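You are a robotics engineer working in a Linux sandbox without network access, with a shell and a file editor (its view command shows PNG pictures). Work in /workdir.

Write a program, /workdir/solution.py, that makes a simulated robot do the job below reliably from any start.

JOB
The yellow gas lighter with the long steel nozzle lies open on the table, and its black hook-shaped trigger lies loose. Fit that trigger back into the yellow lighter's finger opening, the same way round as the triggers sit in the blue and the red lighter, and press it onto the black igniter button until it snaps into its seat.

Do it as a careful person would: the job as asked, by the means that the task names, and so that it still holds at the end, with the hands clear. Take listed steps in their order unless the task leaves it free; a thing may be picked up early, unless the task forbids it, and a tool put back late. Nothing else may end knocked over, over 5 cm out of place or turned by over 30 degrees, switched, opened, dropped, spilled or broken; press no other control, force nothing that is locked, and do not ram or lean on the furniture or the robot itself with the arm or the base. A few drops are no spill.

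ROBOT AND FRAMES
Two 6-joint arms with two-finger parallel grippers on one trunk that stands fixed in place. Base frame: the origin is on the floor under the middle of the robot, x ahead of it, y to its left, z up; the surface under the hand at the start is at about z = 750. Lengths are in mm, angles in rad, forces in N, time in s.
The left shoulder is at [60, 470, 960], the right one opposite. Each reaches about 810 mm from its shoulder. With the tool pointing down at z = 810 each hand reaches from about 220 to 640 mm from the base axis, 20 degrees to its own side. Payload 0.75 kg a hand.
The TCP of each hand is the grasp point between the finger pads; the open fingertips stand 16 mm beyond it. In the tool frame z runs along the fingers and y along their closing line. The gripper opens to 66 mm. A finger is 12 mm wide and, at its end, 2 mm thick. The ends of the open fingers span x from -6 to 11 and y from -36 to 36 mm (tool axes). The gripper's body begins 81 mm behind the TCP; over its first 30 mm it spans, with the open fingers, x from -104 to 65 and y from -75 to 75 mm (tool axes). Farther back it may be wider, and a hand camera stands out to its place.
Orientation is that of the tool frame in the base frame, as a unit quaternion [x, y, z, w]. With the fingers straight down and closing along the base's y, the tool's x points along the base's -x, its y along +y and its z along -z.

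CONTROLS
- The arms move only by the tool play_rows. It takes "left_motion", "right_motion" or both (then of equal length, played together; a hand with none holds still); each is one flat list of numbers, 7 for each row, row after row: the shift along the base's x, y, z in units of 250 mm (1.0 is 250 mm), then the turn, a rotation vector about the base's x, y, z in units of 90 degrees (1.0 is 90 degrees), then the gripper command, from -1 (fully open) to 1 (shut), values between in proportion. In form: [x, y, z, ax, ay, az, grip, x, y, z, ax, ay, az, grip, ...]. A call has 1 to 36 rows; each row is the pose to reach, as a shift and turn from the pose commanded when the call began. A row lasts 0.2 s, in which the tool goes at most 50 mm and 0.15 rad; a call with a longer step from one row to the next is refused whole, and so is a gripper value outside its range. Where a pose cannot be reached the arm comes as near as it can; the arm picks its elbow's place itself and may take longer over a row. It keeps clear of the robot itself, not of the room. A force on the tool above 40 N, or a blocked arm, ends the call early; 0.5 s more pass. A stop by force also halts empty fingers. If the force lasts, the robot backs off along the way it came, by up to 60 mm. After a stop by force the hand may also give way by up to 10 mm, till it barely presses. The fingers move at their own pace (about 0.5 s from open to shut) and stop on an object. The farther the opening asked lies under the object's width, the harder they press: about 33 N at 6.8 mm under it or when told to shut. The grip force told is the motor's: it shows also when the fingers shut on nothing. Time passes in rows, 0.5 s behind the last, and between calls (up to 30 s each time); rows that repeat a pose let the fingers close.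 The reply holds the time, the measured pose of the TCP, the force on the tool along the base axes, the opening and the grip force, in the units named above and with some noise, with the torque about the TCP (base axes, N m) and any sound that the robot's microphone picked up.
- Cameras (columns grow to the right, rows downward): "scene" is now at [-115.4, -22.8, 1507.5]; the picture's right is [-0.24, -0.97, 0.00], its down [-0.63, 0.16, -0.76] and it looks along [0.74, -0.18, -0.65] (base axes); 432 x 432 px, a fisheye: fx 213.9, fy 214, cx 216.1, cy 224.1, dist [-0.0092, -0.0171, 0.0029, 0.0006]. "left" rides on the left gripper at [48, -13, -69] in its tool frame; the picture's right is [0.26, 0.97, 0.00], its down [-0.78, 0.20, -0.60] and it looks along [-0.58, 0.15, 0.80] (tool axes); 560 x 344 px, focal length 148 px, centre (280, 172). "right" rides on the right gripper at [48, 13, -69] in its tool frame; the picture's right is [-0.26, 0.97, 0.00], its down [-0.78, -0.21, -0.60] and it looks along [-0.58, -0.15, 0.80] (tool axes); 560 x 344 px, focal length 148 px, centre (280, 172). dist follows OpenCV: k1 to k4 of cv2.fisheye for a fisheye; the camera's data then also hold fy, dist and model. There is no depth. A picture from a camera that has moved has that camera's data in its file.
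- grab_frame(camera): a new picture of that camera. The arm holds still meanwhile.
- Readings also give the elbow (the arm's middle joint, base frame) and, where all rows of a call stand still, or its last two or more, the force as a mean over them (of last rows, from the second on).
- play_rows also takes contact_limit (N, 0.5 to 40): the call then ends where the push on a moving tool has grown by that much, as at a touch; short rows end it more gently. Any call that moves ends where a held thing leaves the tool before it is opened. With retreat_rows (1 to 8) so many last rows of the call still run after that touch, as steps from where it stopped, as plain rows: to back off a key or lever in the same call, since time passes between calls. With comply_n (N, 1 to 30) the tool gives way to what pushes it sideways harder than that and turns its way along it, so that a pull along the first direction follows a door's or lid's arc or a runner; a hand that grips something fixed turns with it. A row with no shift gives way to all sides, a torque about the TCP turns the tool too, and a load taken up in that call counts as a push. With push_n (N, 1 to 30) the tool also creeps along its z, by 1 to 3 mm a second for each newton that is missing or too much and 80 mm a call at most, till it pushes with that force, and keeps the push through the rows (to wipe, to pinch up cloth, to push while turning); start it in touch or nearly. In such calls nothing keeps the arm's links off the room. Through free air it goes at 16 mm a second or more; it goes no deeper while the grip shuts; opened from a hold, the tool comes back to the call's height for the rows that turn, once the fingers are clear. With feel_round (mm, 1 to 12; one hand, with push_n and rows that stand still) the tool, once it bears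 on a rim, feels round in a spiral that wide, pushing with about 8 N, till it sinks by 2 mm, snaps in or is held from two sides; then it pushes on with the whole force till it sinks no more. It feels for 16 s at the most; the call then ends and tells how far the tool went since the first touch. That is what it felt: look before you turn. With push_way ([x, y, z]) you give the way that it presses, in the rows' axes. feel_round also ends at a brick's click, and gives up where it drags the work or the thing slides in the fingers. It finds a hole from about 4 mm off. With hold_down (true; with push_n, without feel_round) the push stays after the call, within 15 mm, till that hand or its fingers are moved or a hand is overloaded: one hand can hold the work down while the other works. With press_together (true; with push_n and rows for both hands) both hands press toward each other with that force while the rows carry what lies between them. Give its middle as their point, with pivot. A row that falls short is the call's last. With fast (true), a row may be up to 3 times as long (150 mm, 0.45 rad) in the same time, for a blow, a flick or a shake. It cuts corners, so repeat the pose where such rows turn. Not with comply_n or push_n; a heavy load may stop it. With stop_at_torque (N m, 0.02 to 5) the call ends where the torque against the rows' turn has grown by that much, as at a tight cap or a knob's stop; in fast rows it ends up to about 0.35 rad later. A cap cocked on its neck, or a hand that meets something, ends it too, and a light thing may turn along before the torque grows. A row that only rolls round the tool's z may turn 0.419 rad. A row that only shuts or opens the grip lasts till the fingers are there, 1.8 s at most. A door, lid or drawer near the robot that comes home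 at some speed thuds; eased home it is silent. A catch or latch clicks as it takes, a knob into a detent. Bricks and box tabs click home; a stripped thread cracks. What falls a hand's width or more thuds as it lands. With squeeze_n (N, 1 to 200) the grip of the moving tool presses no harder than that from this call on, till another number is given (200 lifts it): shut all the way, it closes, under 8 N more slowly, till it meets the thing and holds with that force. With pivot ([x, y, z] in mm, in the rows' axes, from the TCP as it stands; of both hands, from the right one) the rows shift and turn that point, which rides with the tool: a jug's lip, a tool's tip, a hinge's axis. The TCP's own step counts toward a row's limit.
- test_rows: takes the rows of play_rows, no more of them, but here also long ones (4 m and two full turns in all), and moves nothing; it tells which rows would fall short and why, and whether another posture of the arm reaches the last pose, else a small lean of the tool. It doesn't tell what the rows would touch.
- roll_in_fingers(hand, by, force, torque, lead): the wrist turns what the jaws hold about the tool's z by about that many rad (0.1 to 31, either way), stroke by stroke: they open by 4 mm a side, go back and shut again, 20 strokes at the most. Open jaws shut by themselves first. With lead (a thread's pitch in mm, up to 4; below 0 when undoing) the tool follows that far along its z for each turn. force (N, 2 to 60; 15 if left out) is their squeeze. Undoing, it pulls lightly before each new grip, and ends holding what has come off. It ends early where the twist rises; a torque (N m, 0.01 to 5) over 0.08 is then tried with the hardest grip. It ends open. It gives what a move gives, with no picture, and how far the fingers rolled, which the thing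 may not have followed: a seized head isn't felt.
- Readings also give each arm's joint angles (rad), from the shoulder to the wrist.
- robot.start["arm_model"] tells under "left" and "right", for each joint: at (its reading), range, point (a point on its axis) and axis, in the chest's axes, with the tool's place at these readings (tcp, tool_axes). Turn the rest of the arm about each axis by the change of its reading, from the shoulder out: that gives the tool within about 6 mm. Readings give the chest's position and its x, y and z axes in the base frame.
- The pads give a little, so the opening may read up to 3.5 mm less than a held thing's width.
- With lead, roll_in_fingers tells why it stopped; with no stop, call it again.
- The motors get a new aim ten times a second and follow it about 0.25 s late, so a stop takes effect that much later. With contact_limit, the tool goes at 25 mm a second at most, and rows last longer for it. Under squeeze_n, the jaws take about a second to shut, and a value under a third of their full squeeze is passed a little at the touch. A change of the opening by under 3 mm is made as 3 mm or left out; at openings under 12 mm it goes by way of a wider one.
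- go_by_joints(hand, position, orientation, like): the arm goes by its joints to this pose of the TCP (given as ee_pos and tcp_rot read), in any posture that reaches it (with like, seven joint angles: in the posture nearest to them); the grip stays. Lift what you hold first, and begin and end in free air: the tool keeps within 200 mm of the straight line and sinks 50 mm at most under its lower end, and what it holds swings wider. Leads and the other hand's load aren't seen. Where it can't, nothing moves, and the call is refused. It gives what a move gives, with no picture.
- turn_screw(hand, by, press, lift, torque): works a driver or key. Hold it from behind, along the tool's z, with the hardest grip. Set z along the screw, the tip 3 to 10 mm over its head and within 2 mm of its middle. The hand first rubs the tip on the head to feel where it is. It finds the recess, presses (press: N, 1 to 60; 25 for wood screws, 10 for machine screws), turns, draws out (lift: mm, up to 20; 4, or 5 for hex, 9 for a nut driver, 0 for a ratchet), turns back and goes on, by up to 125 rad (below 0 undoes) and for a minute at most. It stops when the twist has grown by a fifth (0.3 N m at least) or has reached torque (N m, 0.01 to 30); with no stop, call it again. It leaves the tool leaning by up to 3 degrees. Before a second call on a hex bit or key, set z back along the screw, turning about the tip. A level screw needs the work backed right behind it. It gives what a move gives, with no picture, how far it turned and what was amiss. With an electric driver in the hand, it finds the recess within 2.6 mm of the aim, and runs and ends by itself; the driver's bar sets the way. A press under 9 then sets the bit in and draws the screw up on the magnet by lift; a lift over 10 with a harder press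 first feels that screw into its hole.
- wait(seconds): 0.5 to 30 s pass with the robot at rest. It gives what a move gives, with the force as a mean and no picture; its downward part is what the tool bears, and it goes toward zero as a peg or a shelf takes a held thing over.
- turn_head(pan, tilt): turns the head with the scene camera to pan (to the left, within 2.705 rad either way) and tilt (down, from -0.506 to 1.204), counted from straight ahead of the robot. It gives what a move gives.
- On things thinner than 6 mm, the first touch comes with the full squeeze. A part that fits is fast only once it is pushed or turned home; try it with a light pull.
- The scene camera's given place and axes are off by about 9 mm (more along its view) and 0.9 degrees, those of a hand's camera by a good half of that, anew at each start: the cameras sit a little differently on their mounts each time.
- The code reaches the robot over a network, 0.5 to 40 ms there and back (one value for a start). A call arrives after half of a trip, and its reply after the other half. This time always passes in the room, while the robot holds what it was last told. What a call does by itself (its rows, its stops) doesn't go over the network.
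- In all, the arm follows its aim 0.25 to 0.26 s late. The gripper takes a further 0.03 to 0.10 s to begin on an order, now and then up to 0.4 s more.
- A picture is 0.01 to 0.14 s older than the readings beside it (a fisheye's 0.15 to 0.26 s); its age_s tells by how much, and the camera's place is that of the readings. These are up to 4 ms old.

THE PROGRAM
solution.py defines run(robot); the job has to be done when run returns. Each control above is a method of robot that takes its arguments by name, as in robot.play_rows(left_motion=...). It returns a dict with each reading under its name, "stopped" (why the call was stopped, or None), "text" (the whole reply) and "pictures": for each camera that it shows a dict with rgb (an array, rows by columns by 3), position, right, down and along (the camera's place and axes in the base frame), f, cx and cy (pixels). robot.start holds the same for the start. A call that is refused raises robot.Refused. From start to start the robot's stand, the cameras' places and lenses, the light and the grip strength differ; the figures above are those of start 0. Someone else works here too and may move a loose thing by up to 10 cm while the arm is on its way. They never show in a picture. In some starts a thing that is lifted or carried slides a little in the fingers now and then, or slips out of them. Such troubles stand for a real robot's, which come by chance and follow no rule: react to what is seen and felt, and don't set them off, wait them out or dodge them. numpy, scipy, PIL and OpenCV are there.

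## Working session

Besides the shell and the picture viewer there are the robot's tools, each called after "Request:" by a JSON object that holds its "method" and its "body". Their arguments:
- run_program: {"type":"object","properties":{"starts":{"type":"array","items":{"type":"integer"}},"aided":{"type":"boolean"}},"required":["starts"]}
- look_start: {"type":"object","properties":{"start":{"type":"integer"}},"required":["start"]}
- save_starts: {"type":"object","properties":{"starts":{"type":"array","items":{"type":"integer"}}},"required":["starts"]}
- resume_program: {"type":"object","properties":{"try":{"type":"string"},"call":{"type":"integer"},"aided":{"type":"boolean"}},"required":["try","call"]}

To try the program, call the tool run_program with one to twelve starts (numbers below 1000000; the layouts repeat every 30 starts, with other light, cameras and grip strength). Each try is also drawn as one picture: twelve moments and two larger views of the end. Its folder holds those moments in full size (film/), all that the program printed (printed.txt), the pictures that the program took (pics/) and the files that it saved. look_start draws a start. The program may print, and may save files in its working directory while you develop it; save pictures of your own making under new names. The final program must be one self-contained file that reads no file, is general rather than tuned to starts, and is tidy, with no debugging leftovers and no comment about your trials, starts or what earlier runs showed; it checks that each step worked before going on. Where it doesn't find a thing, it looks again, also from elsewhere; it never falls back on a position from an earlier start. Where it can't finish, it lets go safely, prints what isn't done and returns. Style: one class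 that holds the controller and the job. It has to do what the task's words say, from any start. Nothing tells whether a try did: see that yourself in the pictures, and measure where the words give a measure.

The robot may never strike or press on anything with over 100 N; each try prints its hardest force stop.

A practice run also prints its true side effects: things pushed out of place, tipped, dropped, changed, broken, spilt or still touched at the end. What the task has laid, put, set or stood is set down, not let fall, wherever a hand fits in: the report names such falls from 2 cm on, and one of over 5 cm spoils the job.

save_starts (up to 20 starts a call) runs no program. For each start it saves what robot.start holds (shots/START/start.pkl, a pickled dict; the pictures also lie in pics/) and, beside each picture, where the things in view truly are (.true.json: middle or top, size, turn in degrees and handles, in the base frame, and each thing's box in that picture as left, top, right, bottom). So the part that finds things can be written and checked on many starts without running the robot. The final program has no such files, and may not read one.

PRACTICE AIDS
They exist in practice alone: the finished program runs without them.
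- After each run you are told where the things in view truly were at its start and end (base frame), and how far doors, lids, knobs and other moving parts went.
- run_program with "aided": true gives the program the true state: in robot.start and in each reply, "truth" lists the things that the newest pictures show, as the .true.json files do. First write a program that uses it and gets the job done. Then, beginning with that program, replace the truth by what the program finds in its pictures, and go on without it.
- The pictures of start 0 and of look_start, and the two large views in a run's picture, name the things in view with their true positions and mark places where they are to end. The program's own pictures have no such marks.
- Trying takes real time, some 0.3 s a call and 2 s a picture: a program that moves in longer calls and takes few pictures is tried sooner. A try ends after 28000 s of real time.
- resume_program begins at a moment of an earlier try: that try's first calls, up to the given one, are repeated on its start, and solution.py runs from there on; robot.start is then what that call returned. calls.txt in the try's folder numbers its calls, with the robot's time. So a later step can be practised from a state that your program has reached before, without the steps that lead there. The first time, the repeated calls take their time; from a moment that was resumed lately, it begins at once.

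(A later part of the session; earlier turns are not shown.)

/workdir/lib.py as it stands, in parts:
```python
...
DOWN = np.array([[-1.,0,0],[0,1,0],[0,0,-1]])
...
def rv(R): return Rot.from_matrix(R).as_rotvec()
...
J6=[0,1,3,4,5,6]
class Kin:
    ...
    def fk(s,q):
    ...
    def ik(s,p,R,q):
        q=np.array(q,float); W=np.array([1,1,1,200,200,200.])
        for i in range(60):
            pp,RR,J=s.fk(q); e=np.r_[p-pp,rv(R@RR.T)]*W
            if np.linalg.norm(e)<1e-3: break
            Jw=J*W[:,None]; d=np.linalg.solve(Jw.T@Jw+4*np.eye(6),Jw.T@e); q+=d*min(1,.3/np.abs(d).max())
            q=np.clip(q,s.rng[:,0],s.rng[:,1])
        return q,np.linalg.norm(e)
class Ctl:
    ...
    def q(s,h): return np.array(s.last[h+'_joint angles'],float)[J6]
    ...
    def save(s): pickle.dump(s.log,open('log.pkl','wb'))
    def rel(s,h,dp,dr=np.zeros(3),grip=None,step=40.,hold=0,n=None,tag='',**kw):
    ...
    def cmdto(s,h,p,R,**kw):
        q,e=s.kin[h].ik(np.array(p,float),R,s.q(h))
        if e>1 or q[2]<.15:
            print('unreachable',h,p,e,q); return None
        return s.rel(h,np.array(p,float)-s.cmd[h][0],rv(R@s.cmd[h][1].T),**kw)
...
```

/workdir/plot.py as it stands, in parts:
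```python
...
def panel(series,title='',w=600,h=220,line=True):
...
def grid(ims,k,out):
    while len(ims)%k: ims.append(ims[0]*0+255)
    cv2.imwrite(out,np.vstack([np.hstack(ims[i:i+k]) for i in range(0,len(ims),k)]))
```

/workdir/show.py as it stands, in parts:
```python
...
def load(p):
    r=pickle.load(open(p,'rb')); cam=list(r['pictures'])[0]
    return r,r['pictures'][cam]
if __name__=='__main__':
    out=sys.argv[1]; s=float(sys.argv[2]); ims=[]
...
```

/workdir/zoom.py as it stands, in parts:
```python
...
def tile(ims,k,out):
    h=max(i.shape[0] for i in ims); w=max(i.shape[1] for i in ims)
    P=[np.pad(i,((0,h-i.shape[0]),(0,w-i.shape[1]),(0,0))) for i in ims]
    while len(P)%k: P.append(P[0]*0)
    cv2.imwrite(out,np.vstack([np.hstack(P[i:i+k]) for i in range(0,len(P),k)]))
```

View /workdir/v/p.png

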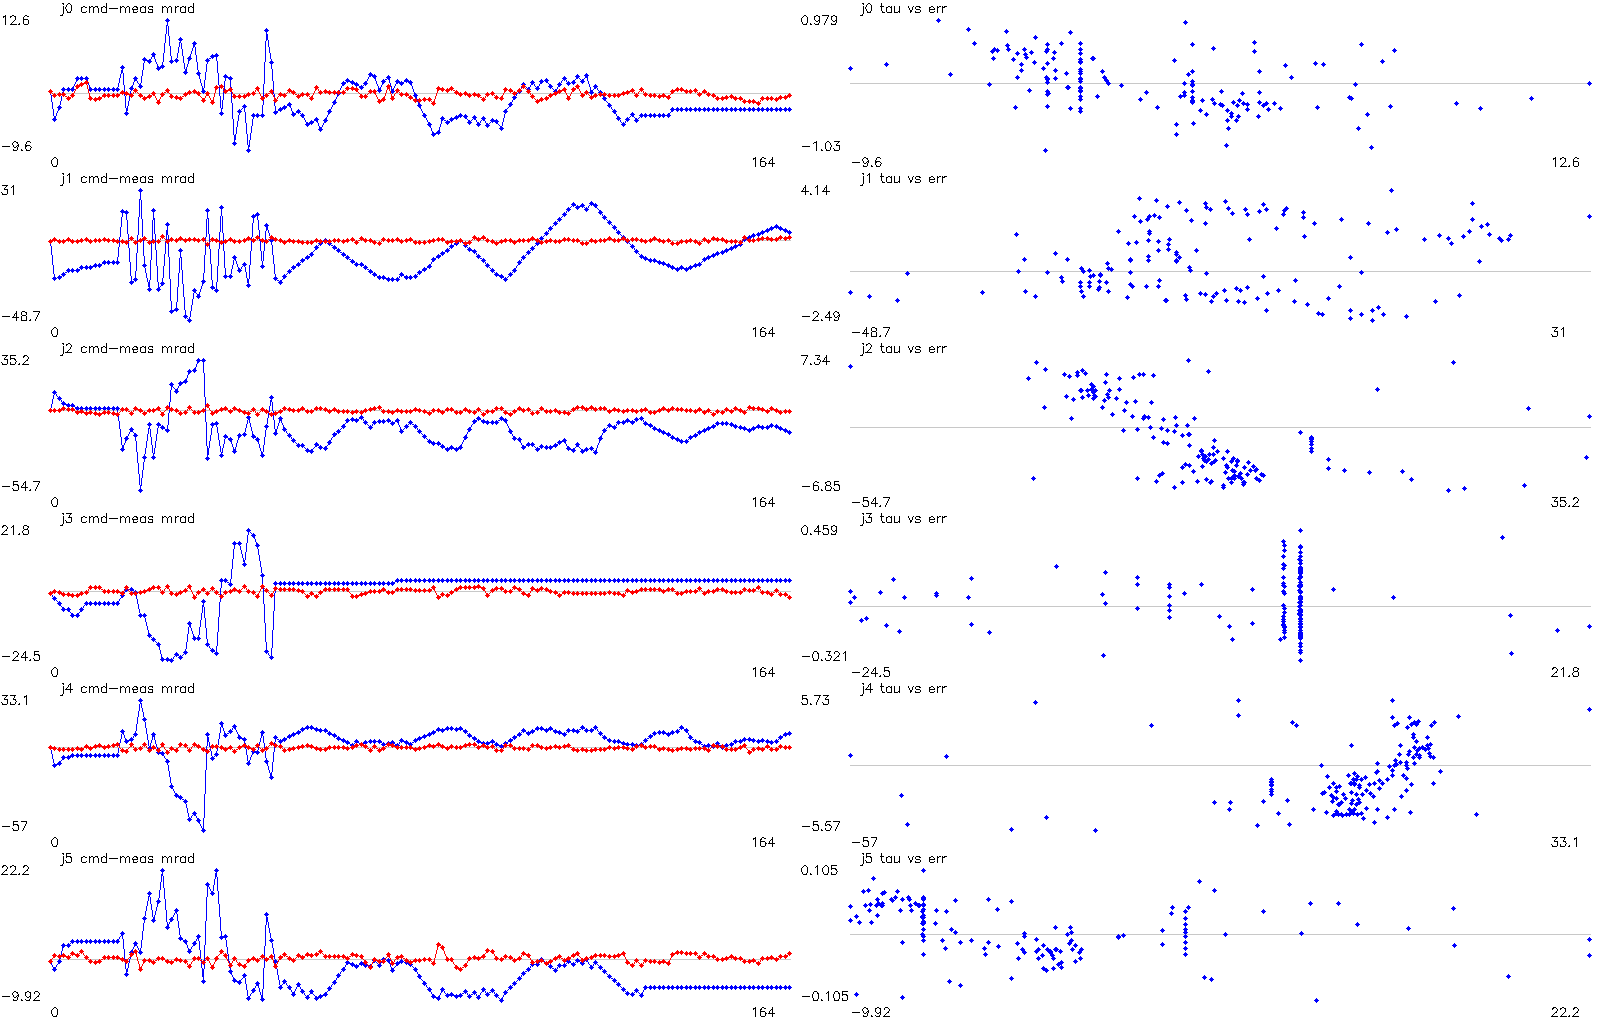

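```bash
cd /workdir && cat > geo.py <<'E'
import numpy as np, cv2, pickle, glob
from lib import *
def loadshot(p):
    r=pickle.load(open(p,'rb')); h=p.split('_')[-2]
    pic=r['pictures'][h]
    R=Rot.from_matrix(np.array([pic['right'],pic['down'],pic['along']]).T).as_matrix()
    return dict(rgb=pic['rgb'],R=R,t=np.array(pic['position'],float),f=pic['f'],c=np.array([pic['cx'],pic['cy']]),h=h,r=r,name=p.split('/')[-1][5:-4])
def proj(v,P,R=None,t=None):
    R=v['R'] if R is None else R; t=v['t'] if t is None else t
    c=(P-t)@R
    return c[...,:2]/np.maximum(c[...,2:],1e-3)*v['f']+v['c']-0.5
def ortho(v,x0,x1,y0,y1,z,s,R=None,t=None,img=None):
    X,Y=np.meshgrid(np.arange(x0,x1,1/s),np.arange(y1,y0,-1/s))
    P=np.stack([X,Y,X*0+z],-1); u=proj(v,P,R,t).astype(np.float32)
    return cv2.remap(v['rgb'] if img is None else img,u[...,0],u[...,1],cv2.INTER_CUBIC)
E
python3 - <<'E'
from geo import *; from zoom import tile
V=[loadshot(p) for p in sorted(glob.glob('runs/005_start20/shot*left_L*'))]
print(len(V))
ims=[]
for v in V[:32:1]:
    im=ortho(v,270,420,-35,45,759,2.4)[:,:,::-1].copy()
    cv2.drawMarker(im,(int((327-270)*2.4),int((45-11)*2.4)),(0,0,255)); cv2.putText(im,v['name'][:3],(2,12),0,.45,(0,0,255))
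    ims.append(im)
tile(ims[:30],5,'v/a.png')
E
```

```text
34
```

View /workdir/v/a.png

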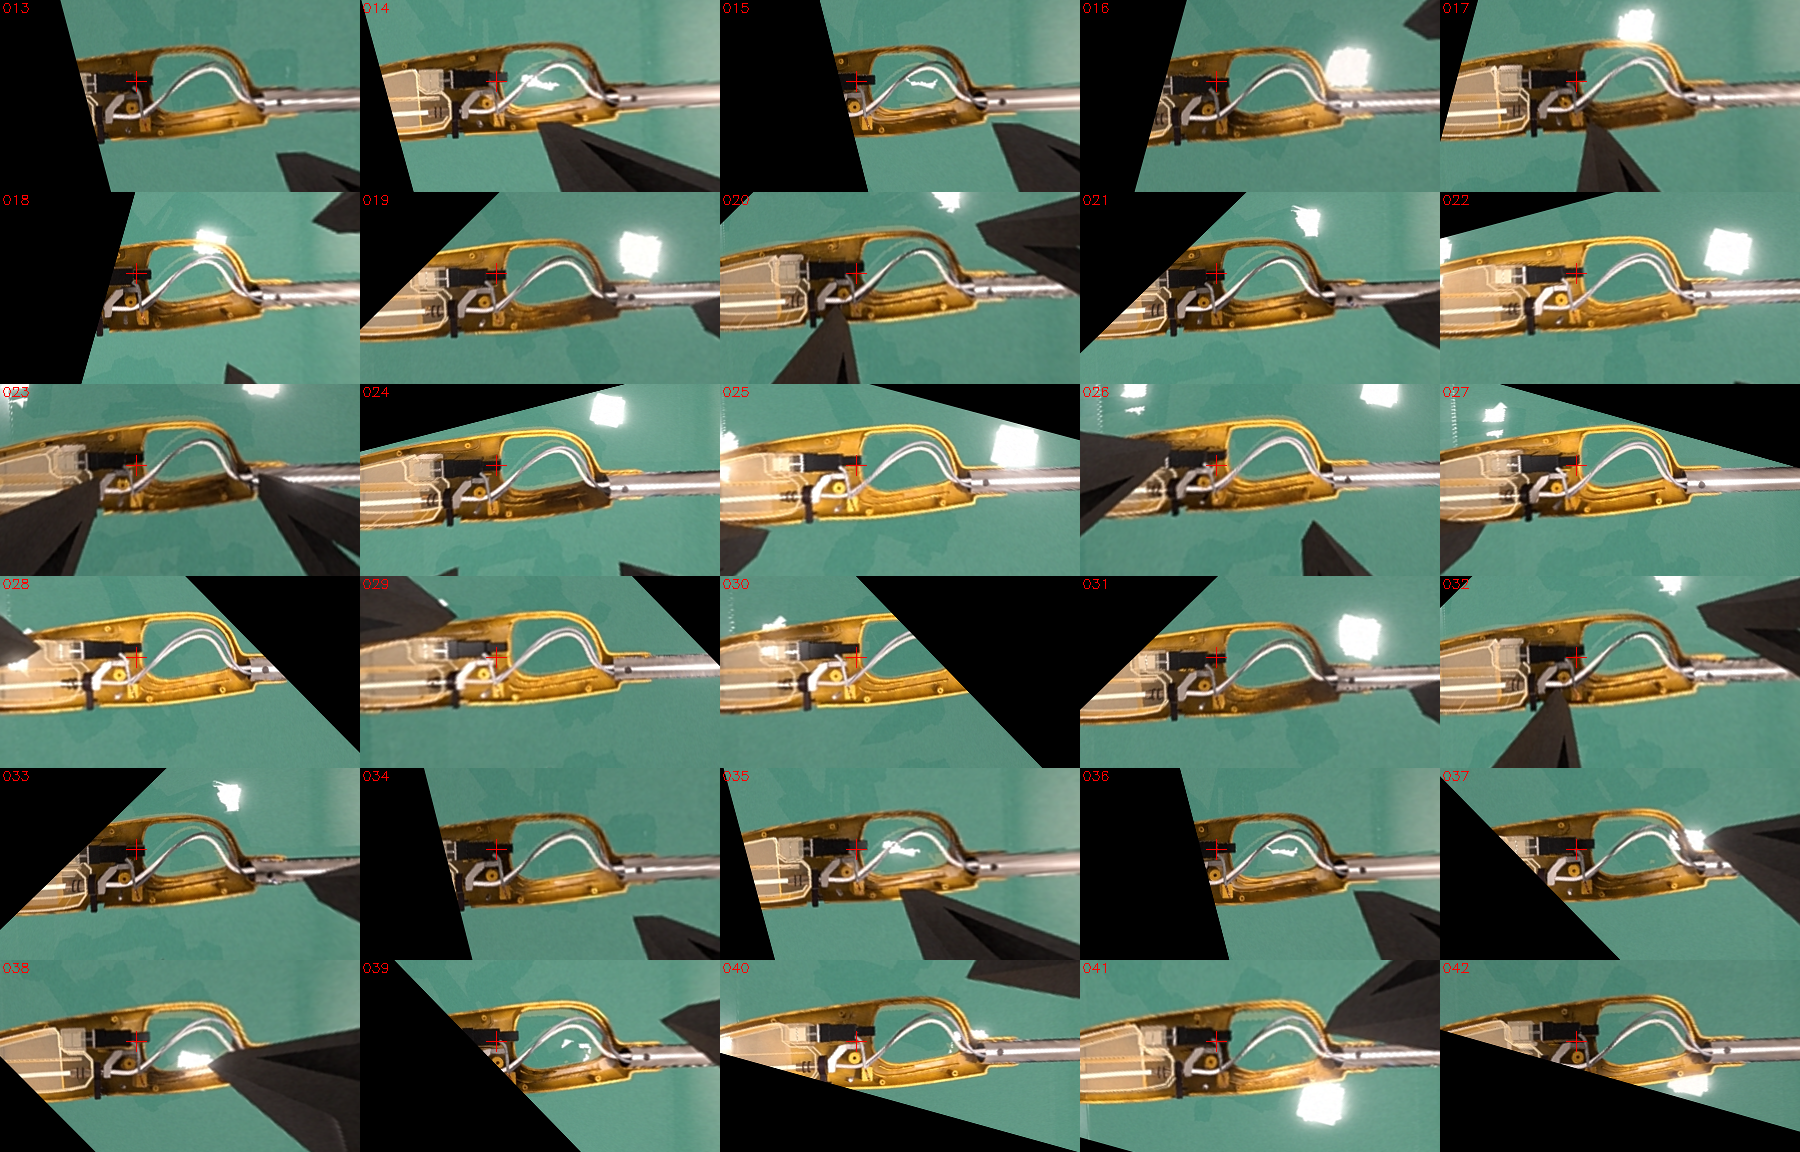

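```bash
cd /workdir && cat > sfm.py <<'E'
from geo import *
from scipy.optimize import least_squares
from scipy.sparse import lil_matrix
from scipy.spatial.transform import Rotation as Rot
def feat(rgb):
    a=rgb.astype(np.float32)
    return np.log(a+25)
def patch(v,P,half,s,R,t,img):
    g=np.arange(-half,half+1)/s
    X,Y=np.meshgrid(P[0]+g,P[1]+g); u=proj(v,np.stack([X,Y,X*0+P[2]],-1),R,t).astype(np.float32)
    if u.min()<0 or u[...,0].max()>559 or u[...,1].max()>343: return None
    return cv2.remap(img,u[...,0],u[...,1],cv2.INTER_CUBIC)
def match(a,b):
    m=cv2.matchTemplate(b,a,cv2.TM_CCOEFF_NORMED); j,i=np.unravel_index(m.argmax(),m.shape)
    if j in(0,m.shape[0]-1) or i in (0,m.shape[1]-1): return None
    d=lambda l,c,r:0.5*(l-r)/(l-2*c+r-1e-9)
    return m[j,i],np.array([i+d(*m[j,i-1:i+2]),j+d(*m[j-1:j+2,i])])-(m.shape[0]-1)/2
def ba(V,P,obs,fixf=True,sc=0.3):
    nv,n=len(V),len(P); vi=np.array([o[0] for o in obs]); pi=np.array([o[1] for o in obs]); uv=np.array([o[2] for o in obs])
    R0=np.array([v['R'] for v in V]); t0=np.array([v['t'] for v in V])
    x0=np.r_[np.array([np.r_[rv(v['R2']@v['R'].T),v['t2']-v['t']] for v in V]).ravel(),P.ravel(),0,0]
    def un(x):
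        c=x[:6*nv].reshape(nv,6); return Rot.from_rotvec(c[:,:3]).as_matrix()@R0,t0+c[:,3:],x[6*nv:-2].reshape(n,3),c
    def f(x):
        R,t,Q,c=un(x); q=np.einsum('ni,nij->nj',Q[pi]-t[vi],R[vi]); m=q[:,:2]/q[:,2:]
        m=m*(1+x[-1]*(m**2).sum(1)[:,None])
        u=m*148.2*(1+x[-2])+[279.5,171.5]
        return np.r_[(u-uv).ravel(),(c*[3,3,3,.02,.02,.02]).ravel(),(Q[:,2]-759)*.01,x[-2:]*(1e4 if fixf else .1)]
    S=lil_matrix((2*len(obs)+6*nv+n+2,len(x0)))
    for k in range(len(obs)):
        for r in (2*k,2*k+1):
            S[r,6*vi[k]:6*vi[k]+6]=1; S[r,6*nv+3*pi[k]:6*nv+3*pi[k]+3]=1; S[r,-2:]=1
    for k in range(6*nv): S[2*len(obs)+k,k]=1
    for k in range(n): S[2*len(obs)+6*nv+k,6*nv+3*k+2]=1
    S[-2,-2]=1;S[-1,-1]=1
    from scipy.optimize._numdiff import approx_derivative, group_columns
    S=S.tocsr(); G=group_columns(S); x=x0.copy()
    for it in range(15):
        r=f(x); w=np.ones(len(r)); e=np.linalg.norm(r[:2*len(obs)].reshape(-1,2),axis=1); s_=max(sc,3*0.6**it)
        w[:2*len(obs)]=np.repeat(1/(1+(e/s_)**2),2)
        J=approx_derivative(f,x,method='2-point',abs_step=1e-6,sparsity=(S,G))
        H=(J.T@J.multiply(w[:,None])).toarray(); x=x-np.linalg.solve(H+1e-6*np.eye(len(x)),J.T@(w*r))
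    R,t,Q,c=un(x)
    for v,a,b in zip(V,R,t): v['R2']=a; v['t2']=b
    e=np.linalg.norm(f(x)[:2*len(obs)].reshape(-1,2),axis=1)
    print('obs',len(obs),'median err',np.median(e),'inl',(e<.6).mean(),'f,k',x[-2:])
    return Q,e
if __name__=='__main__':
    V=[loadshot(p) for p in sorted(glob.glob('runs/005_start20/shot*left_L*'))]
    for v in V: v['R2']=v['R'];v['t2']=v['t'];v['img']=feat(v['rgb'])
    ref=V[12]; s=4.
    o=ortho(ref,245,420,-25,35,759,s)
    a=o.astype(int); m=((a[...,1]-a[...,0])<10).astype(np.uint8); m[(a.min(2)>245)|(a.max(2)<5)]=0
    pts=cv2.goodFeaturesToTrack(cv2.cvtColor(o,cv2.COLOR_RGB2GRAY),220,.01,9,mask=m,blockSize=9)[:,0]
    P=np.c_[245+pts[:,0]/s,35-pts[:,1]/s,np.full(len(pts),759.)]
    for it,(half,rad) in enumerate([(22,36),(14,10),(10,5),(10,4)]):
        obs=[]
        for k,p in enumerate(P):
            T=patch(ref,p,half,s,ref['R2'],ref['t2'],ref['img'])
            if T is None: continue
            B=[patch(v,p,half+rad,s,v['R2'],v['t2'],v['img']) for v in V]
            for rep in range(1 if it<2 else 2):
                oo=[];acc=[]
                for i,v in enumerate(V):
                    if B[i] is None: continue
                    r=match(T,B[i])
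                    if r and r[0]>.7:
                        oo.append((i,k,proj(v,p+np.r_[r[1]/s,0],v['R2'],v['t2'])))
                        acc.append(cv2.getRectSubPix(B[i],(2*half+1,2*half+1),tuple(float(x) for x in r[1]+half+rad)))
                if acc: T=np.mean(acc,0).astype(np.float32)
            obs+=oo
        P,e=ba(V,P,obs,fixf=True)
    pickle.dump((V,P,obs,e),open('sfm_L.pkl','wb'))
    np.set_printoptions(precision=1,suppress=True,linewidth=150)
    for v in V: print(v['name'],np.degrees(rv(v['R2']@v['R'].T)),v['t2']-v['t'],np.array(v['r']['left_joint angles'])[J6].round(2).tolist())
    ba(V,P,obs,fixf=False)
E
time python3 sfm.py
```

```text
obs 2984 median err 0.2270232154215634 inl 0.7248659517426274 f,k [-6.65050440e-07  1.49168955e-06]
obs 3596 median err 0.2932851750014569 inl 0.7113459399332592 f,k [-3.86038508e-07  6.08069419e-07]
obs 3970 median err 0.33276148465102484 inl 0.7022670025188917 f,k [-4.01261790e-07  9.35660669e-07]
obs 3919 median err 0.3038761887591856 inl 0.7435570298545547 f,k [-8.75888635e-07  1.79055771e-06]
013_left_L [-1.  -1.2  0. ] [-4.9  3.5 -1.7] [0.95, 0.87, 1.04, 0.0, 1.23, 0.95]
014_left_L [ 0.2 -0.2 -0.1] [-0.5 -0.5  1.2] [0.99, 0.85, 1.16, 0.0, 1.16, 0.99]
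015_left_L [ 0.7 -0.2 -0. ] [-3.5  0.1  1. ] [1.02, 0.82, 1.24, -0.26, 0.99, 1.15]
016_left_L [-0.2 -0.8 -0. ] [-2.5  2.5 -1. ] [0.97, 0.95, 0.89, 0.01, 1.29, 0.44]
017_left_L [0.4 0.1 0. ] [ 0.7 -1.2  1.6] [0.99, 0.88, 1.11, 0.01, 1.18, 0.46]
018_left_L [ 1.1 -0.6  0.1] [-2.6  0.4  1.1] [1.0, 0.83, 1.22, -0.14, 0.91, 0.55]
019_left_L [-0.  -0.7  0.1] [-1.   2.3 -0.8] [1.0, 1.03, 0.74, 0.02, 1.38, -0.05]
020_left_L [ 0.7 -0.   0. ] [ 1.2 -2.1  2. ] [1.0, 0.92, 1.02, 0.02, 1.24, -0.06]
021_left_L [ 0.9 -0.  -0.1] [1.2 1.1 2.1] [1.0, 0.85, 1.18, 0.04, 0.89, -0.08]
022_left_L [-0.1  0.3  0. ] [ 2.2  1.3 -0.9] [1.03, 1.04, 0.72, 0.02, 1.4, -0.54]
023_left_L [ 1.  -0.1  0.1] [ 1.4 -3.2  2.7] [1.01, 0.96, 0.96, 0.02, 1.28, -0.56]
024_left_L [ 0.4 -0.5  0.2] [2.  1.1 1.6] [0.99, 0.89, 1.1, 0.19, 1.0, -0.67]
025_left_L [-1.   0.4  0. ] [ 3.3  1.7 -1. ] [1.07, 0.99, 0.82, 0.02, 1.36, -1.02]
026_left_L [ 0.4 -0.2  0.4] [ 0.4 -2.9  1.8] [1.03, 0.96, 0.96, 0.02, 1.29, -1.07]
027_left_L [ 0.1 -0.2  0.2] [ 3.4 -0.3  1.5] [1.0, 0.92, 1.03, 0.27, 1.15, -1.2]
028_left_L [-0.9  0.6  0.1] [ 3.6 -0.7 -0.2] [1.09, 0.92, 0.98, 0.02, 1.28, -1.52]
029_left_L [0.3 0.6 0. ] [ 1.5 -3.3  0. ] [1.04, 0.92, 0.98, 0.02, 1.28, -1.58]
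030_left_L [-0.2  0.5 -0. ] [ 4.3 -1.8 -0.9] [1.01, 0.92, 0.98, 0.28, 1.3, -1.69]
031_left_L [-0.3 -0.3  0.1] [-0.3  2.5 -1. ] [1.0, 1.03, 0.74, 0.02, 1.38, -0.06]
032_left_L [ 0.3 -0.   0. ] [ 1.  -1.5  1.9] [1.0, 0.92, 1.02, 0.02, 1.24, -0.06]
033_left_L [ 1.9 -0.3 -0. ] [ 0.4 -0.4  2.8] [0.99, 0.85, 1.18, 0.04, 0.9, -0.08]
034_left_L [-0.5 -0.4  0. ] [-3.3  2.3 -0.9] [0.95, 0.87, 1.05, -0.0, 1.22, 0.94]
035_left_L [ 0.4 -0.3 -0. ] [-0.4 -0.9  1. ] [0.99, 0.85, 1.17, -0.0, 1.16, 0.98]
036_left_L [ 0.2 -0.4  0.1] [-4.   0.7  0.4] [1.02, 0.81, 1.25, -0.27, 0.99, 1.16]
037_left_L [-0.7 -0.3  0.1] [-3.6  0.6  0.7] [0.95, 0.81, 1.22, -0.02, 1.13, 1.47]
038_left_L [ 0.4  0.1 -0.1] [-0.8 -0.7  0.8] [1.0, 0.81, 1.23, -0.02, 1.13, 1.53]
039_left_L [-0.3 -0.   0.2] [-4.5 -0.1  0.2] [1.04, 0.81, 1.23, -0.3, 1.14, 1.69]
040_left_L [-0.9  0.1  0.1] [-3.3 -1.1  1.1] [0.97, 0.76, 1.33, -0.02, 1.09, 2.02]
041_left_L [-2.   0.   0.1] [-1.6  3.7  0.4] [1.02, 0.76, 1.26, -0.02, 1.13, 2.07]
042_left_L [-1.7  0.6  0.2] [-3.6  0.3 -0.2] [1.05, 0.8, 1.2, -0.25, 1.29, 2.18]
043_left_L [ 0.3 -0.2  0. ] [ 2.9 -2.1  0.7] [1.05, 0.77, 1.28, -0.0, 1.12, 1.06]
044_left_L [-0.1  0.6 -0. ] [ 8.6 -1.3 -0.9] [1.14, 0.86, 1.05, 0.02, 1.25, -0.43]
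045_left_L [ 0.3  0.2 -0.1] [ 2.3 -1.8 -6.1] [1.02, 0.91, 0.75, 0.02, 1.5, -0.55]
046_left_L [-0.8 -0.2 -0. ] [-0.   1.8 -5.4] [1.0, 0.75, 1.11, -0.0, 1.31, 1.0]
obs 3919 median err 0.30439881422139736 inl 0.7463638683337586 f,k [-0.  0.]
real	0m41.604s
user	0m40.889s
sys	0m0.811s
```

```bash
cd /workdir && python3 - <<'E'
from sfm import *
V,P,obs,e=pickle.load(open('sfm_L.pkl','rb'))
s=9;x0,x1,y0,y1=240,420,-25,35
ims=np.array([ortho(v,x0,x1,y0,y1,759,s,v['R2'],v['t2']).astype(np.float32) for v in V[:32]])
ims[ims.max(-1)<1]=np.nan
med=np.nanmedian(ims,0); med=np.nan_to_num(med).astype(np.uint8)[:,:,::-1].copy()
a=med.copy()
pi=np.array([o[1] for o in obs])
for k,p in enumerate(P):
    n=(pi==k).sum()
    if n>14 and np.median(e[pi==k])<.3:
        c=(int((p[0]-x0)*s),int((y1-p[1])*s)); cv2.circle(a,c,2,(0,0,255),-1); cv2.putText(a,f'{p[2]-750:.1f}',c,0,.38,(255,0,0),1)
for x in range(x0,x1,10): cv2.putText(med,str(x),(int((x-x0)*s),12),0,.4,(0,0,0)); cv2.line(med,(int((x-x0)*s),0),(int((x-x0)*s),20),(0,0,0))
for y in range(-20,y1,10): cv2.putText(med,str(y),(0,int((y1-y)*s)),0,.4,(0,0,0)); cv2.line(med,(0,int((y1-y)*s)),(20,int((y1-y)*s)),(0,0,0))
cv2.imwrite('v/a.png',np.vstack([med,a]))
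E
```

```text
(no output)
```

View /workdir/v/a.png

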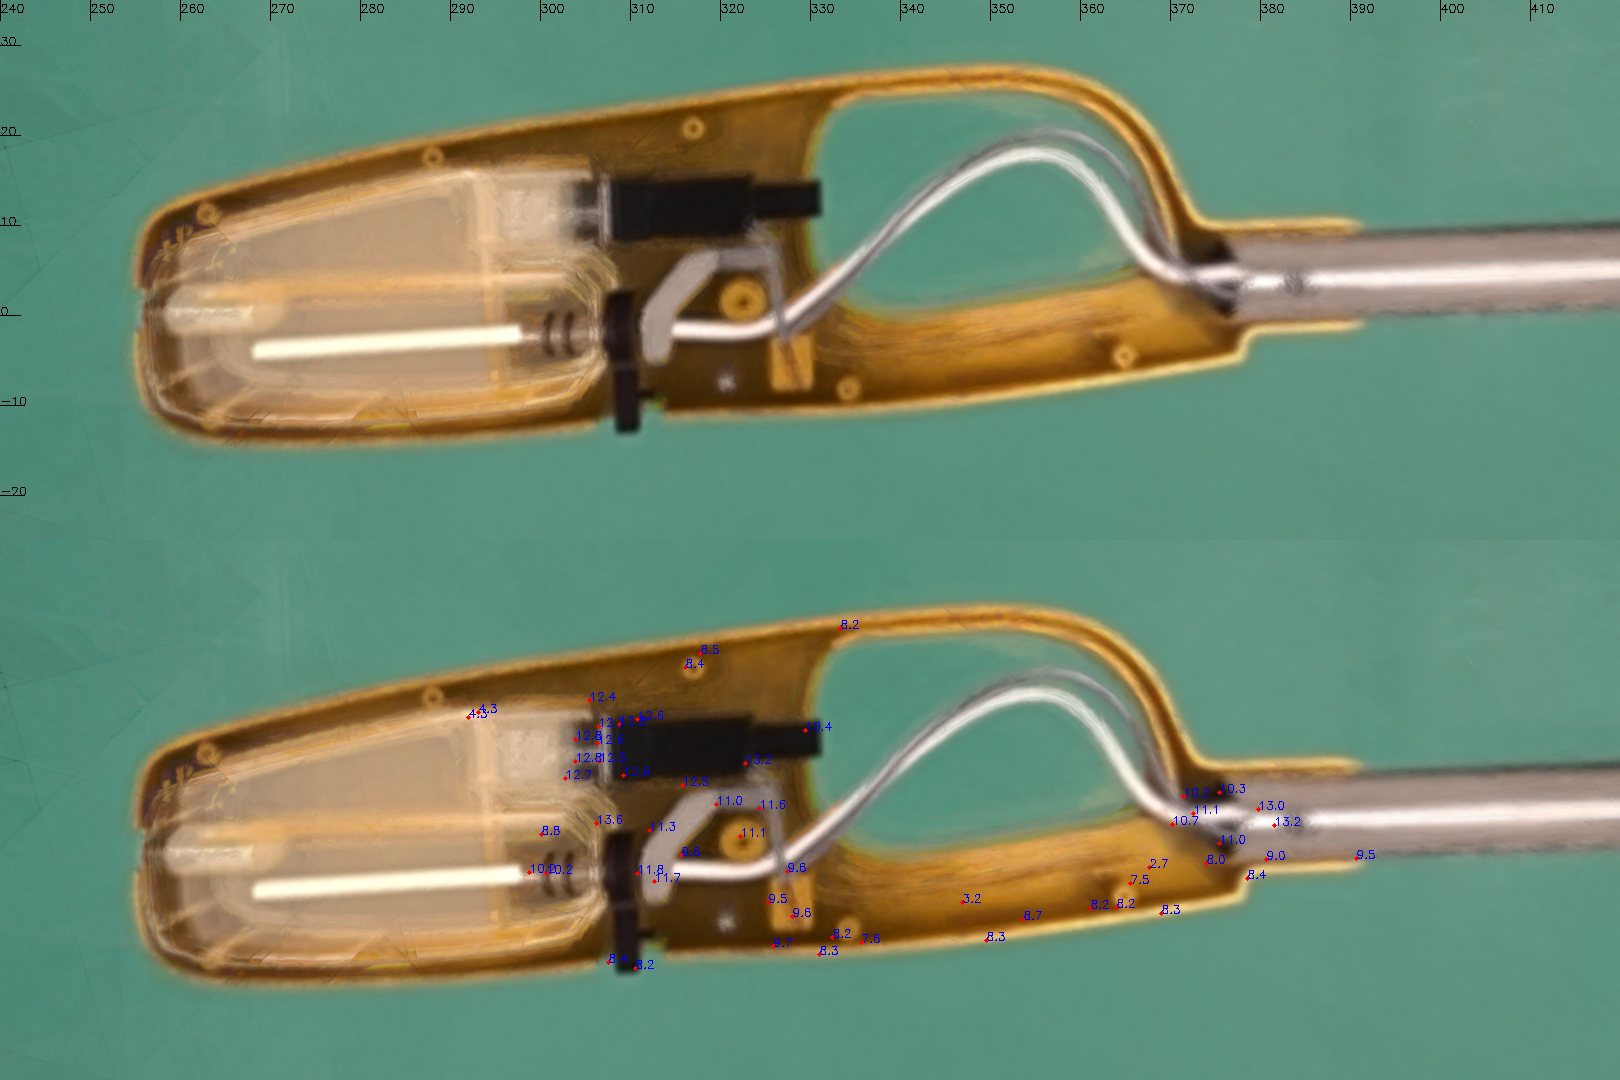

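```bash
cd /workdir && cat > e3.py <<'E'
def run(robot):
    c=Ctl(robot)
    for h in c.cmd: c.cmd[h]=(c.cmd[h][0],DOWN.copy())
    c.cmdto('right',[380,-300,950],DOWN)
    for h,p in (('left',[350,50,860]),('right',[435,-60,860])):
        c.cmdto(h,p,DOWN,hold=2)
        k=c.kin[h]; q0,_=k.ik(np.array(p,float),DOWN,c.q(h))
        amp=np.array([15,45,30,20,25,20])*1e-3
        def go(a,tag,hold=0):
            pp,R,_=k.fk(q0+a*amp)
            c.rel(h,pp-c.cmd[h][0],rv(R@c.cmd[h][1].T),tag=h+tag,hold=hold)
        for a in np.r_[np.linspace(0,1,9),[1]*6,np.linspace(1,-1,17),[-1]*6,np.linspace(-1,0,9)]: go(a,'sweep')
        for a in [1,1,1,-1,-1,-1,1,0,0,0,-1,0,0,0,.6,.6,-.6,-.6,.8,-.8,0,0]: go(a,'step')
        c.cmdto(h,[350,300 if h=='left' else -300,930],DOWN)
    c.save()
E
cat lib.py e3.py > solution.py
cat > an3.py <<'E'
import sys
from lib import *; from plot import *
def qest(k,r,h):
    q=np.array(r[h+'_joint angles'])[J6]; p,R,J=k.fk(q)
    A=np.vstack([J[:3]/.1,J[3:]/.0007,np.eye(6)/.0006]); b=np.r_[(np.array(r[h+'_ee_pos'])-p)/.1,rv(Rot.from_quat(r[h+'_tcp_rot']).as_matrix()@R.T)/.0007,np.zeros(6)]
    return q+np.linalg.lstsq(A,b,rcond=None)[0]
if __name__=='__main__':
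  cols=[]
  for run in sys.argv[1:]:
    d=pickle.load(open(f'shots/{int(run.split("start")[1])%30}/start.pkl','rb'))
    log=pickle.load(open(run+'/log.pkl','rb'))
    for h in 'left','right':
        k=Kin(d,h); QC=[];Q=[]
        for r in log:
            if r['tag'].startswith(h):
                q=qest(k,r,h); Q.append(q); QC.append(k.ik(*r['cmd'][h],q)[0])
        Q=np.array(Q);QC=np.array(QC)
        cols.append([panel([(QC-QC[0])[:,j]*1000,(Q-QC[0])[:,j]*1000,(QC-Q)[:,j]*1000],f'{run[-7:]} {h} j{j} err {((QC-Q)[:47,j]*1000).min():.1f} {((QC-Q)[:47,j]*1000).max():.1f}',w=480,h=190) for j in range(6)])
  grid([c[j] for j in range(6) for c in cols],len(cols),'v/p.png')
E
```

```text
(no output)
```

Request:
{"method": "run_program", "body": {"starts": [20,5]}}

```text
start 20: the program ran to its end; ended at 117 s after 143 calls; force stops 0; side effects: none; picture: runs/006_start20/film.png
truly, at the start (base frame, mm): yellow lighter igniter button middle [327.0, 11.0, 759.0], slid to -0.0 (shut 0.0, open 4.0); ignition wire middle [355.0, 8.0, 761.0]; yellow lighter gas lever middle [316.0, 1.0, 761.0], slid to -0.0 (shut 0.0, open 4.0); gas hose middle [348.0, 5.0, 756.0]; gas lighter middle [381.0, 5.0, 757.0], turned 0.0 degrees; yellow lighter flame lever middle [307.0, -12.0, 759.0], turned to 0.0 degrees (shut -14.0, open 14.0); lighter trigger middle [435.0, -87.0, 754.0], turned -90.0 degrees; lighter cover middle [575.0, -343.0, 764.0], turned 3.0 degrees; gas lighter middle [631.0, -340.0, 757.0], turned 3.0 degrees; lighter trigger middle [598.0, -339.0, 759.0], turned -90.0 degrees; small screwdriver middle [625.0, -107.0, 758.0], turned 51.0 degrees; lighter cover middle [598.0, 85.0, 755.0], turned 58.0 degrees; lighter cover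 middle [585.0, -416.0, 764.0], turned -4.0 degrees; gas lighter middle [642.0, -420.0, 757.0], turned -4.0 degrees; lighter trigger middle [608.0, -415.0, 759.0], turned -90.0 degrees; lighter collar middle [647.0, -346.0, 759.0], turned 6.0 degrees
truly, at the end (base frame, mm): lighter cover middle [575.0, -343.0, 764.0], turned 3.0 degrees; lighter trigger middle [435.0, -87.0, 754.0], turned -90.0 degrees; gas lighter middle [631.0, -340.0, 757.0], turned 3.0 degrees; lighter trigger middle [598.0, -339.0, 759.0], turned -90.0 degrees; lighter cover middle [585.0, -416.0, 764.0], turned -4.0 degrees; pliers middle [548.0, 463.0, 758.0], turned -22.0 degrees; gas lighter middle [642.0, -420.0, 757.0], turned -4.0 degrees; lighter trigger middle [608.0, -415.0, 759.0], turned -90.0 degrees; tape roll middle [622.0, 245.0, 763.0], turned -70.0 degrees; ignition wire middle [355.0, 8.0, 761.0]; gas hose middle [348.0, 5.0, 756.0]; lighter collar middle [647.0, -346.0, 759.0], turned 6.0 degrees; yellow lighter gas lever middle [316.0, 1.0, 761.0], slid to -0.0 (shut 0.0, open 4.0); gas lighter middle [381.0, 5.0, 757.0], turned 0.0 degrees; lighter collar middle [656.0, -428.0, 759.0], turned -1.0 degrees; lighter cover middle [598.0, 85.0, 755.0], turned 58.0 degrees
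truly, parts that move: yellow lighter igniter button slides from 0 (shut) to 4 (open) mm: -0 at the start, -0 to -0 on the way, -0 at the end; yellow lighter gas lever slides from 0 (shut) to 4 (open) mm: -0 at the start, -0 to -0 on the way, -0 at the end; yellow lighter flame lever turns from -14 (shut) to 14 (open) degrees: 0 at the start, 0 to 0 on the way, 0 at the end

start 5: the program ran to its end; ended at 112 s after 143 calls; force stops 0; side effects: none; picture: runs/006_start5/film.png
truly, at the start (base frame, mm): yellow lighter igniter button middle [327.0, 11.0, 759.0], slid to -0.0 (shut 0.0, open 4.0); lighter trigger middle [435.0, -87.0, 754.0], turned -90.0 degrees; ignition wire middle [355.0, 8.0, 761.0]; yellow lighter gas lever middle [316.0, 1.0, 761.0], slid to -0.0 (shut 0.0, open 4.0); gas hose middle [348.0, 5.0, 756.0]; gas lighter middle [381.0, 5.0, 757.0], turned 0.0 degrees; small screwdriver middle [625.0, -107.0, 758.0], turned 51.0 degrees; lighter cover middle [575.0, -343.0, 764.0], turned 3.0 degrees; lighter trigger middle [598.0, -339.0, 759.0], turned -90.0 degrees; gas lighter middle [631.0, -340.0, 757.0], turned 3.0 degrees; lighter cover middle [598.0, 84.0, 755.0], turned 58.0 degrees; lighter cover middle [585.0, -417.0, 764.0], turned -4.0 degrees; lighter collar middle [690.0, -116.0, 759.0], turned -174.0 degrees; lighter collar middle [646.0, -346.0, 759.0], turned 5.0 degrees; lighter trigger middle [608.0, -415.0, 759.0], turned -90.0 degrees; gas lighter middle [641.0, -420.0, 757.0], turned -4.0 degrees
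truly, at the end (base frame, mm): lighter cover middle [575.0, -343.0, 764.0], turned 3.0 degrees; lighter trigger middle [435.0, -87.0, 754.0], turned -90.0 degrees; pliers middle [548.0, 462.0, 758.0], turned -22.0 degrees; gas lighter middle [631.0, -340.0, 757.0], turned 3.0 degrees; lighter trigger middle [598.0, -339.0, 759.0], turned -90.0 degrees; lighter cover middle [585.0, -417.0, 764.0], turned -4.0 degrees; tape roll middle [622.0, 245.0, 763.0], turned -70.0 degrees; gas lighter middle [641.0, -420.0, 757.0], turned -4.0 degrees; lighter trigger middle [608.0, -415.0, 759.0], turned -90.0 degrees; gas lighter middle [381.0, 5.0, 757.0], turned 0.0 degrees; ignition wire middle [355.0, 8.0, 761.0]; small screwdriver middle [625.0, -107.0, 758.0], turned 51.0 degrees; gas hose middle [348.0, 5.0, 756.0]; lighter collar middle [646.0, -346.0, 759.0], turned 5.0 degrees; lighter cover middle [598.0, 84.0, 755.0], turned 58.0 degrees; lighter collar middle [656.0, -428.0, 759.0], turned -2.0 degrees
truly, parts that move: yellow lighter igniter button slides from 0 (shut) to 4 (open) mm: -0 at the start, -0 to -0 on the way, -0 at the end; yellow lighter gas lever slides from 0 (shut) to 4 (open) mm: -0 at the start, -0 to -0 on the way, -0 at the end
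```

```bash
cd /workdir && python3 an3.py runs/006_start20 runs/006_start5
```

```text
(no output)
```

View /workdir/v/p.png

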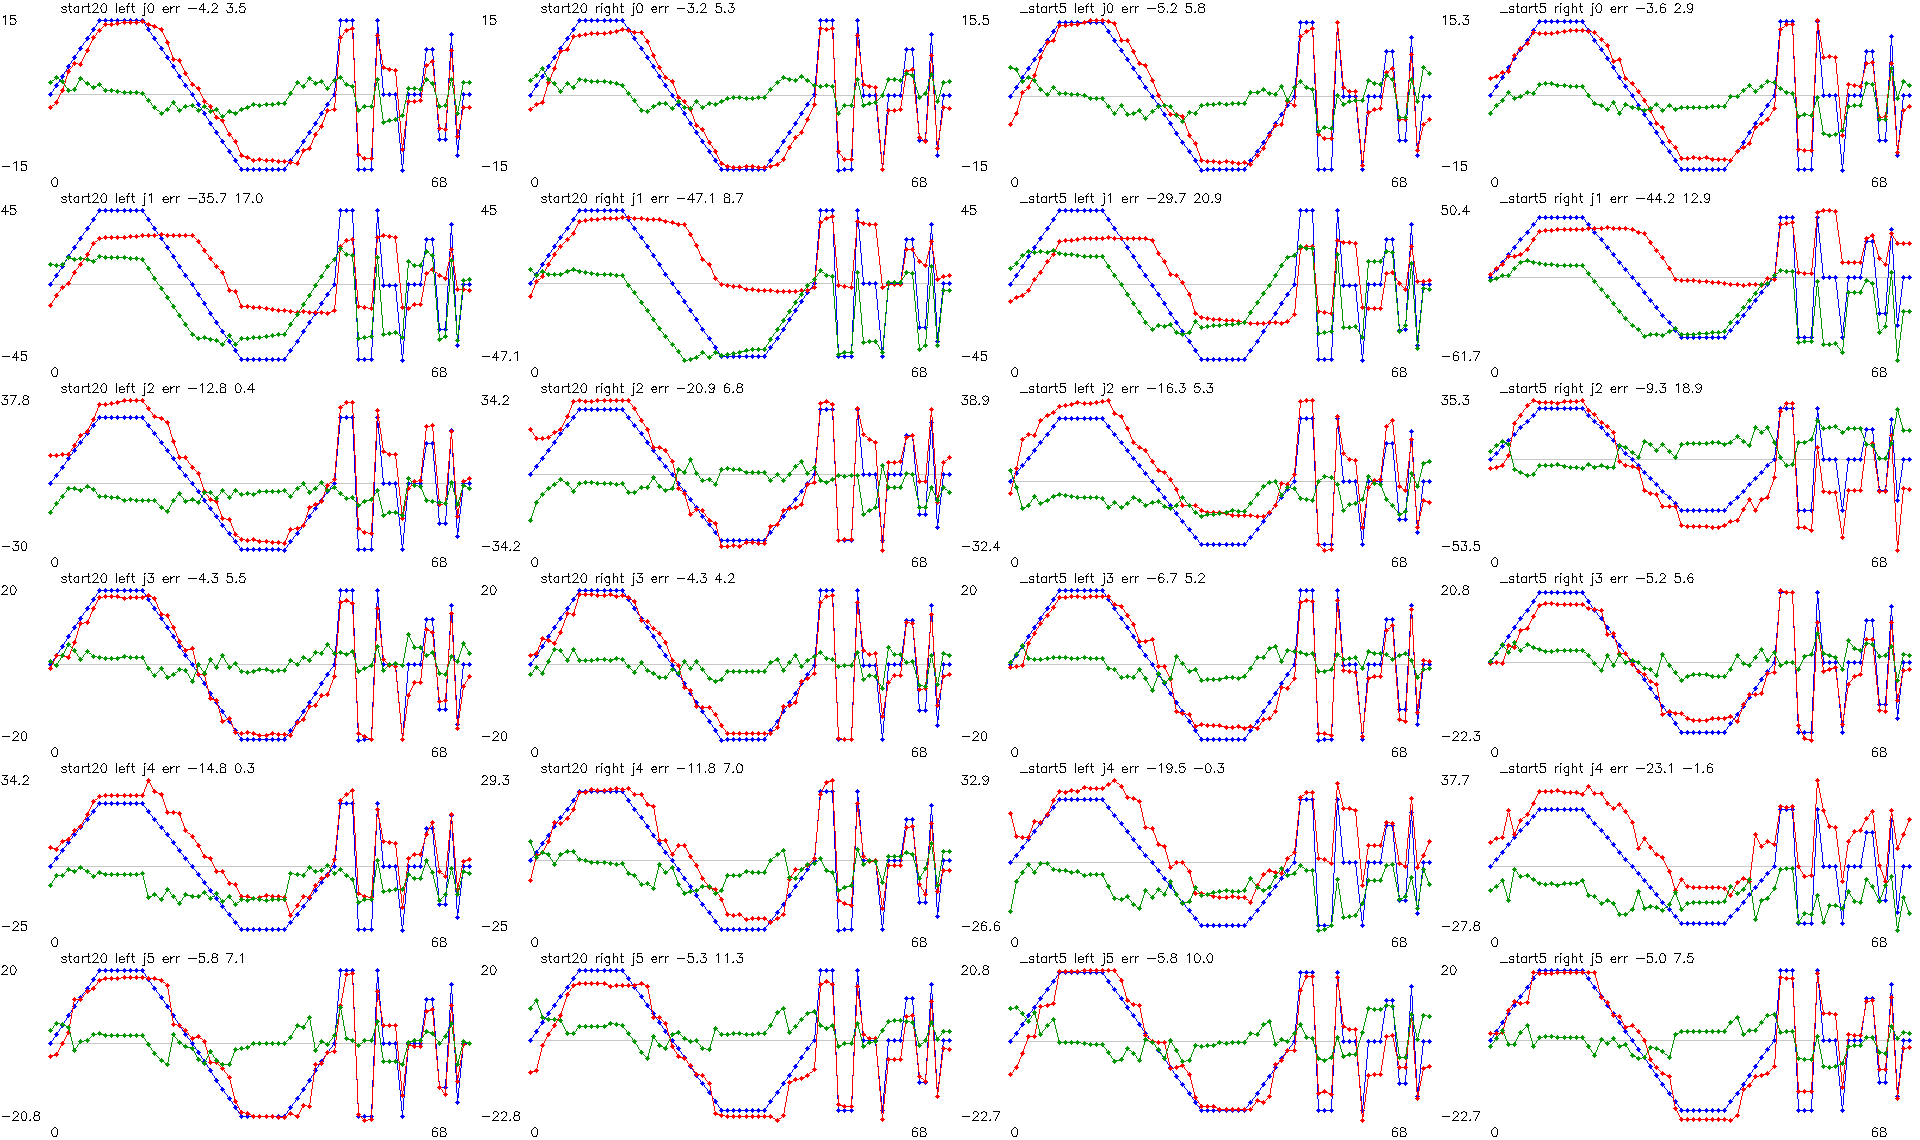

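```bash
cd /workdir && python3 - <<'E'
from geo import *; from zoom import tile
V=[loadshot(p) for p in sorted(glob.glob('runs/005_start20/shot*right_T*'))]
ims=[]
g=lambda im:(255*(im/255.)**.6).astype(np.uint8)
for v in V[:30:2]:
    im=g(ortho(v,400,470,-120,-55,758,5)[:,:,::-1].copy())
    cv2.putText(im,v['name'][:3]+' %d'%v['t'][2],(2,12),0,.45,(0,0,255))
    ims.append(im)
V=[loadshot(p) for p in sorted(glob.glob('runs/005_start20/shot*right_B*'))]
for v in V[:5]:
    im=g(ortho(v,565,635,-370,-305,763,5)[:,:,::-1].copy())
    cv2.putText(im,v['name'][:3]+' %d'%v['t'][2],(2,12),0,.45,(0,0,255))
    ims.append(im)
tile(ims,5,'v/a.png')
E
```

```text
(no output)
```

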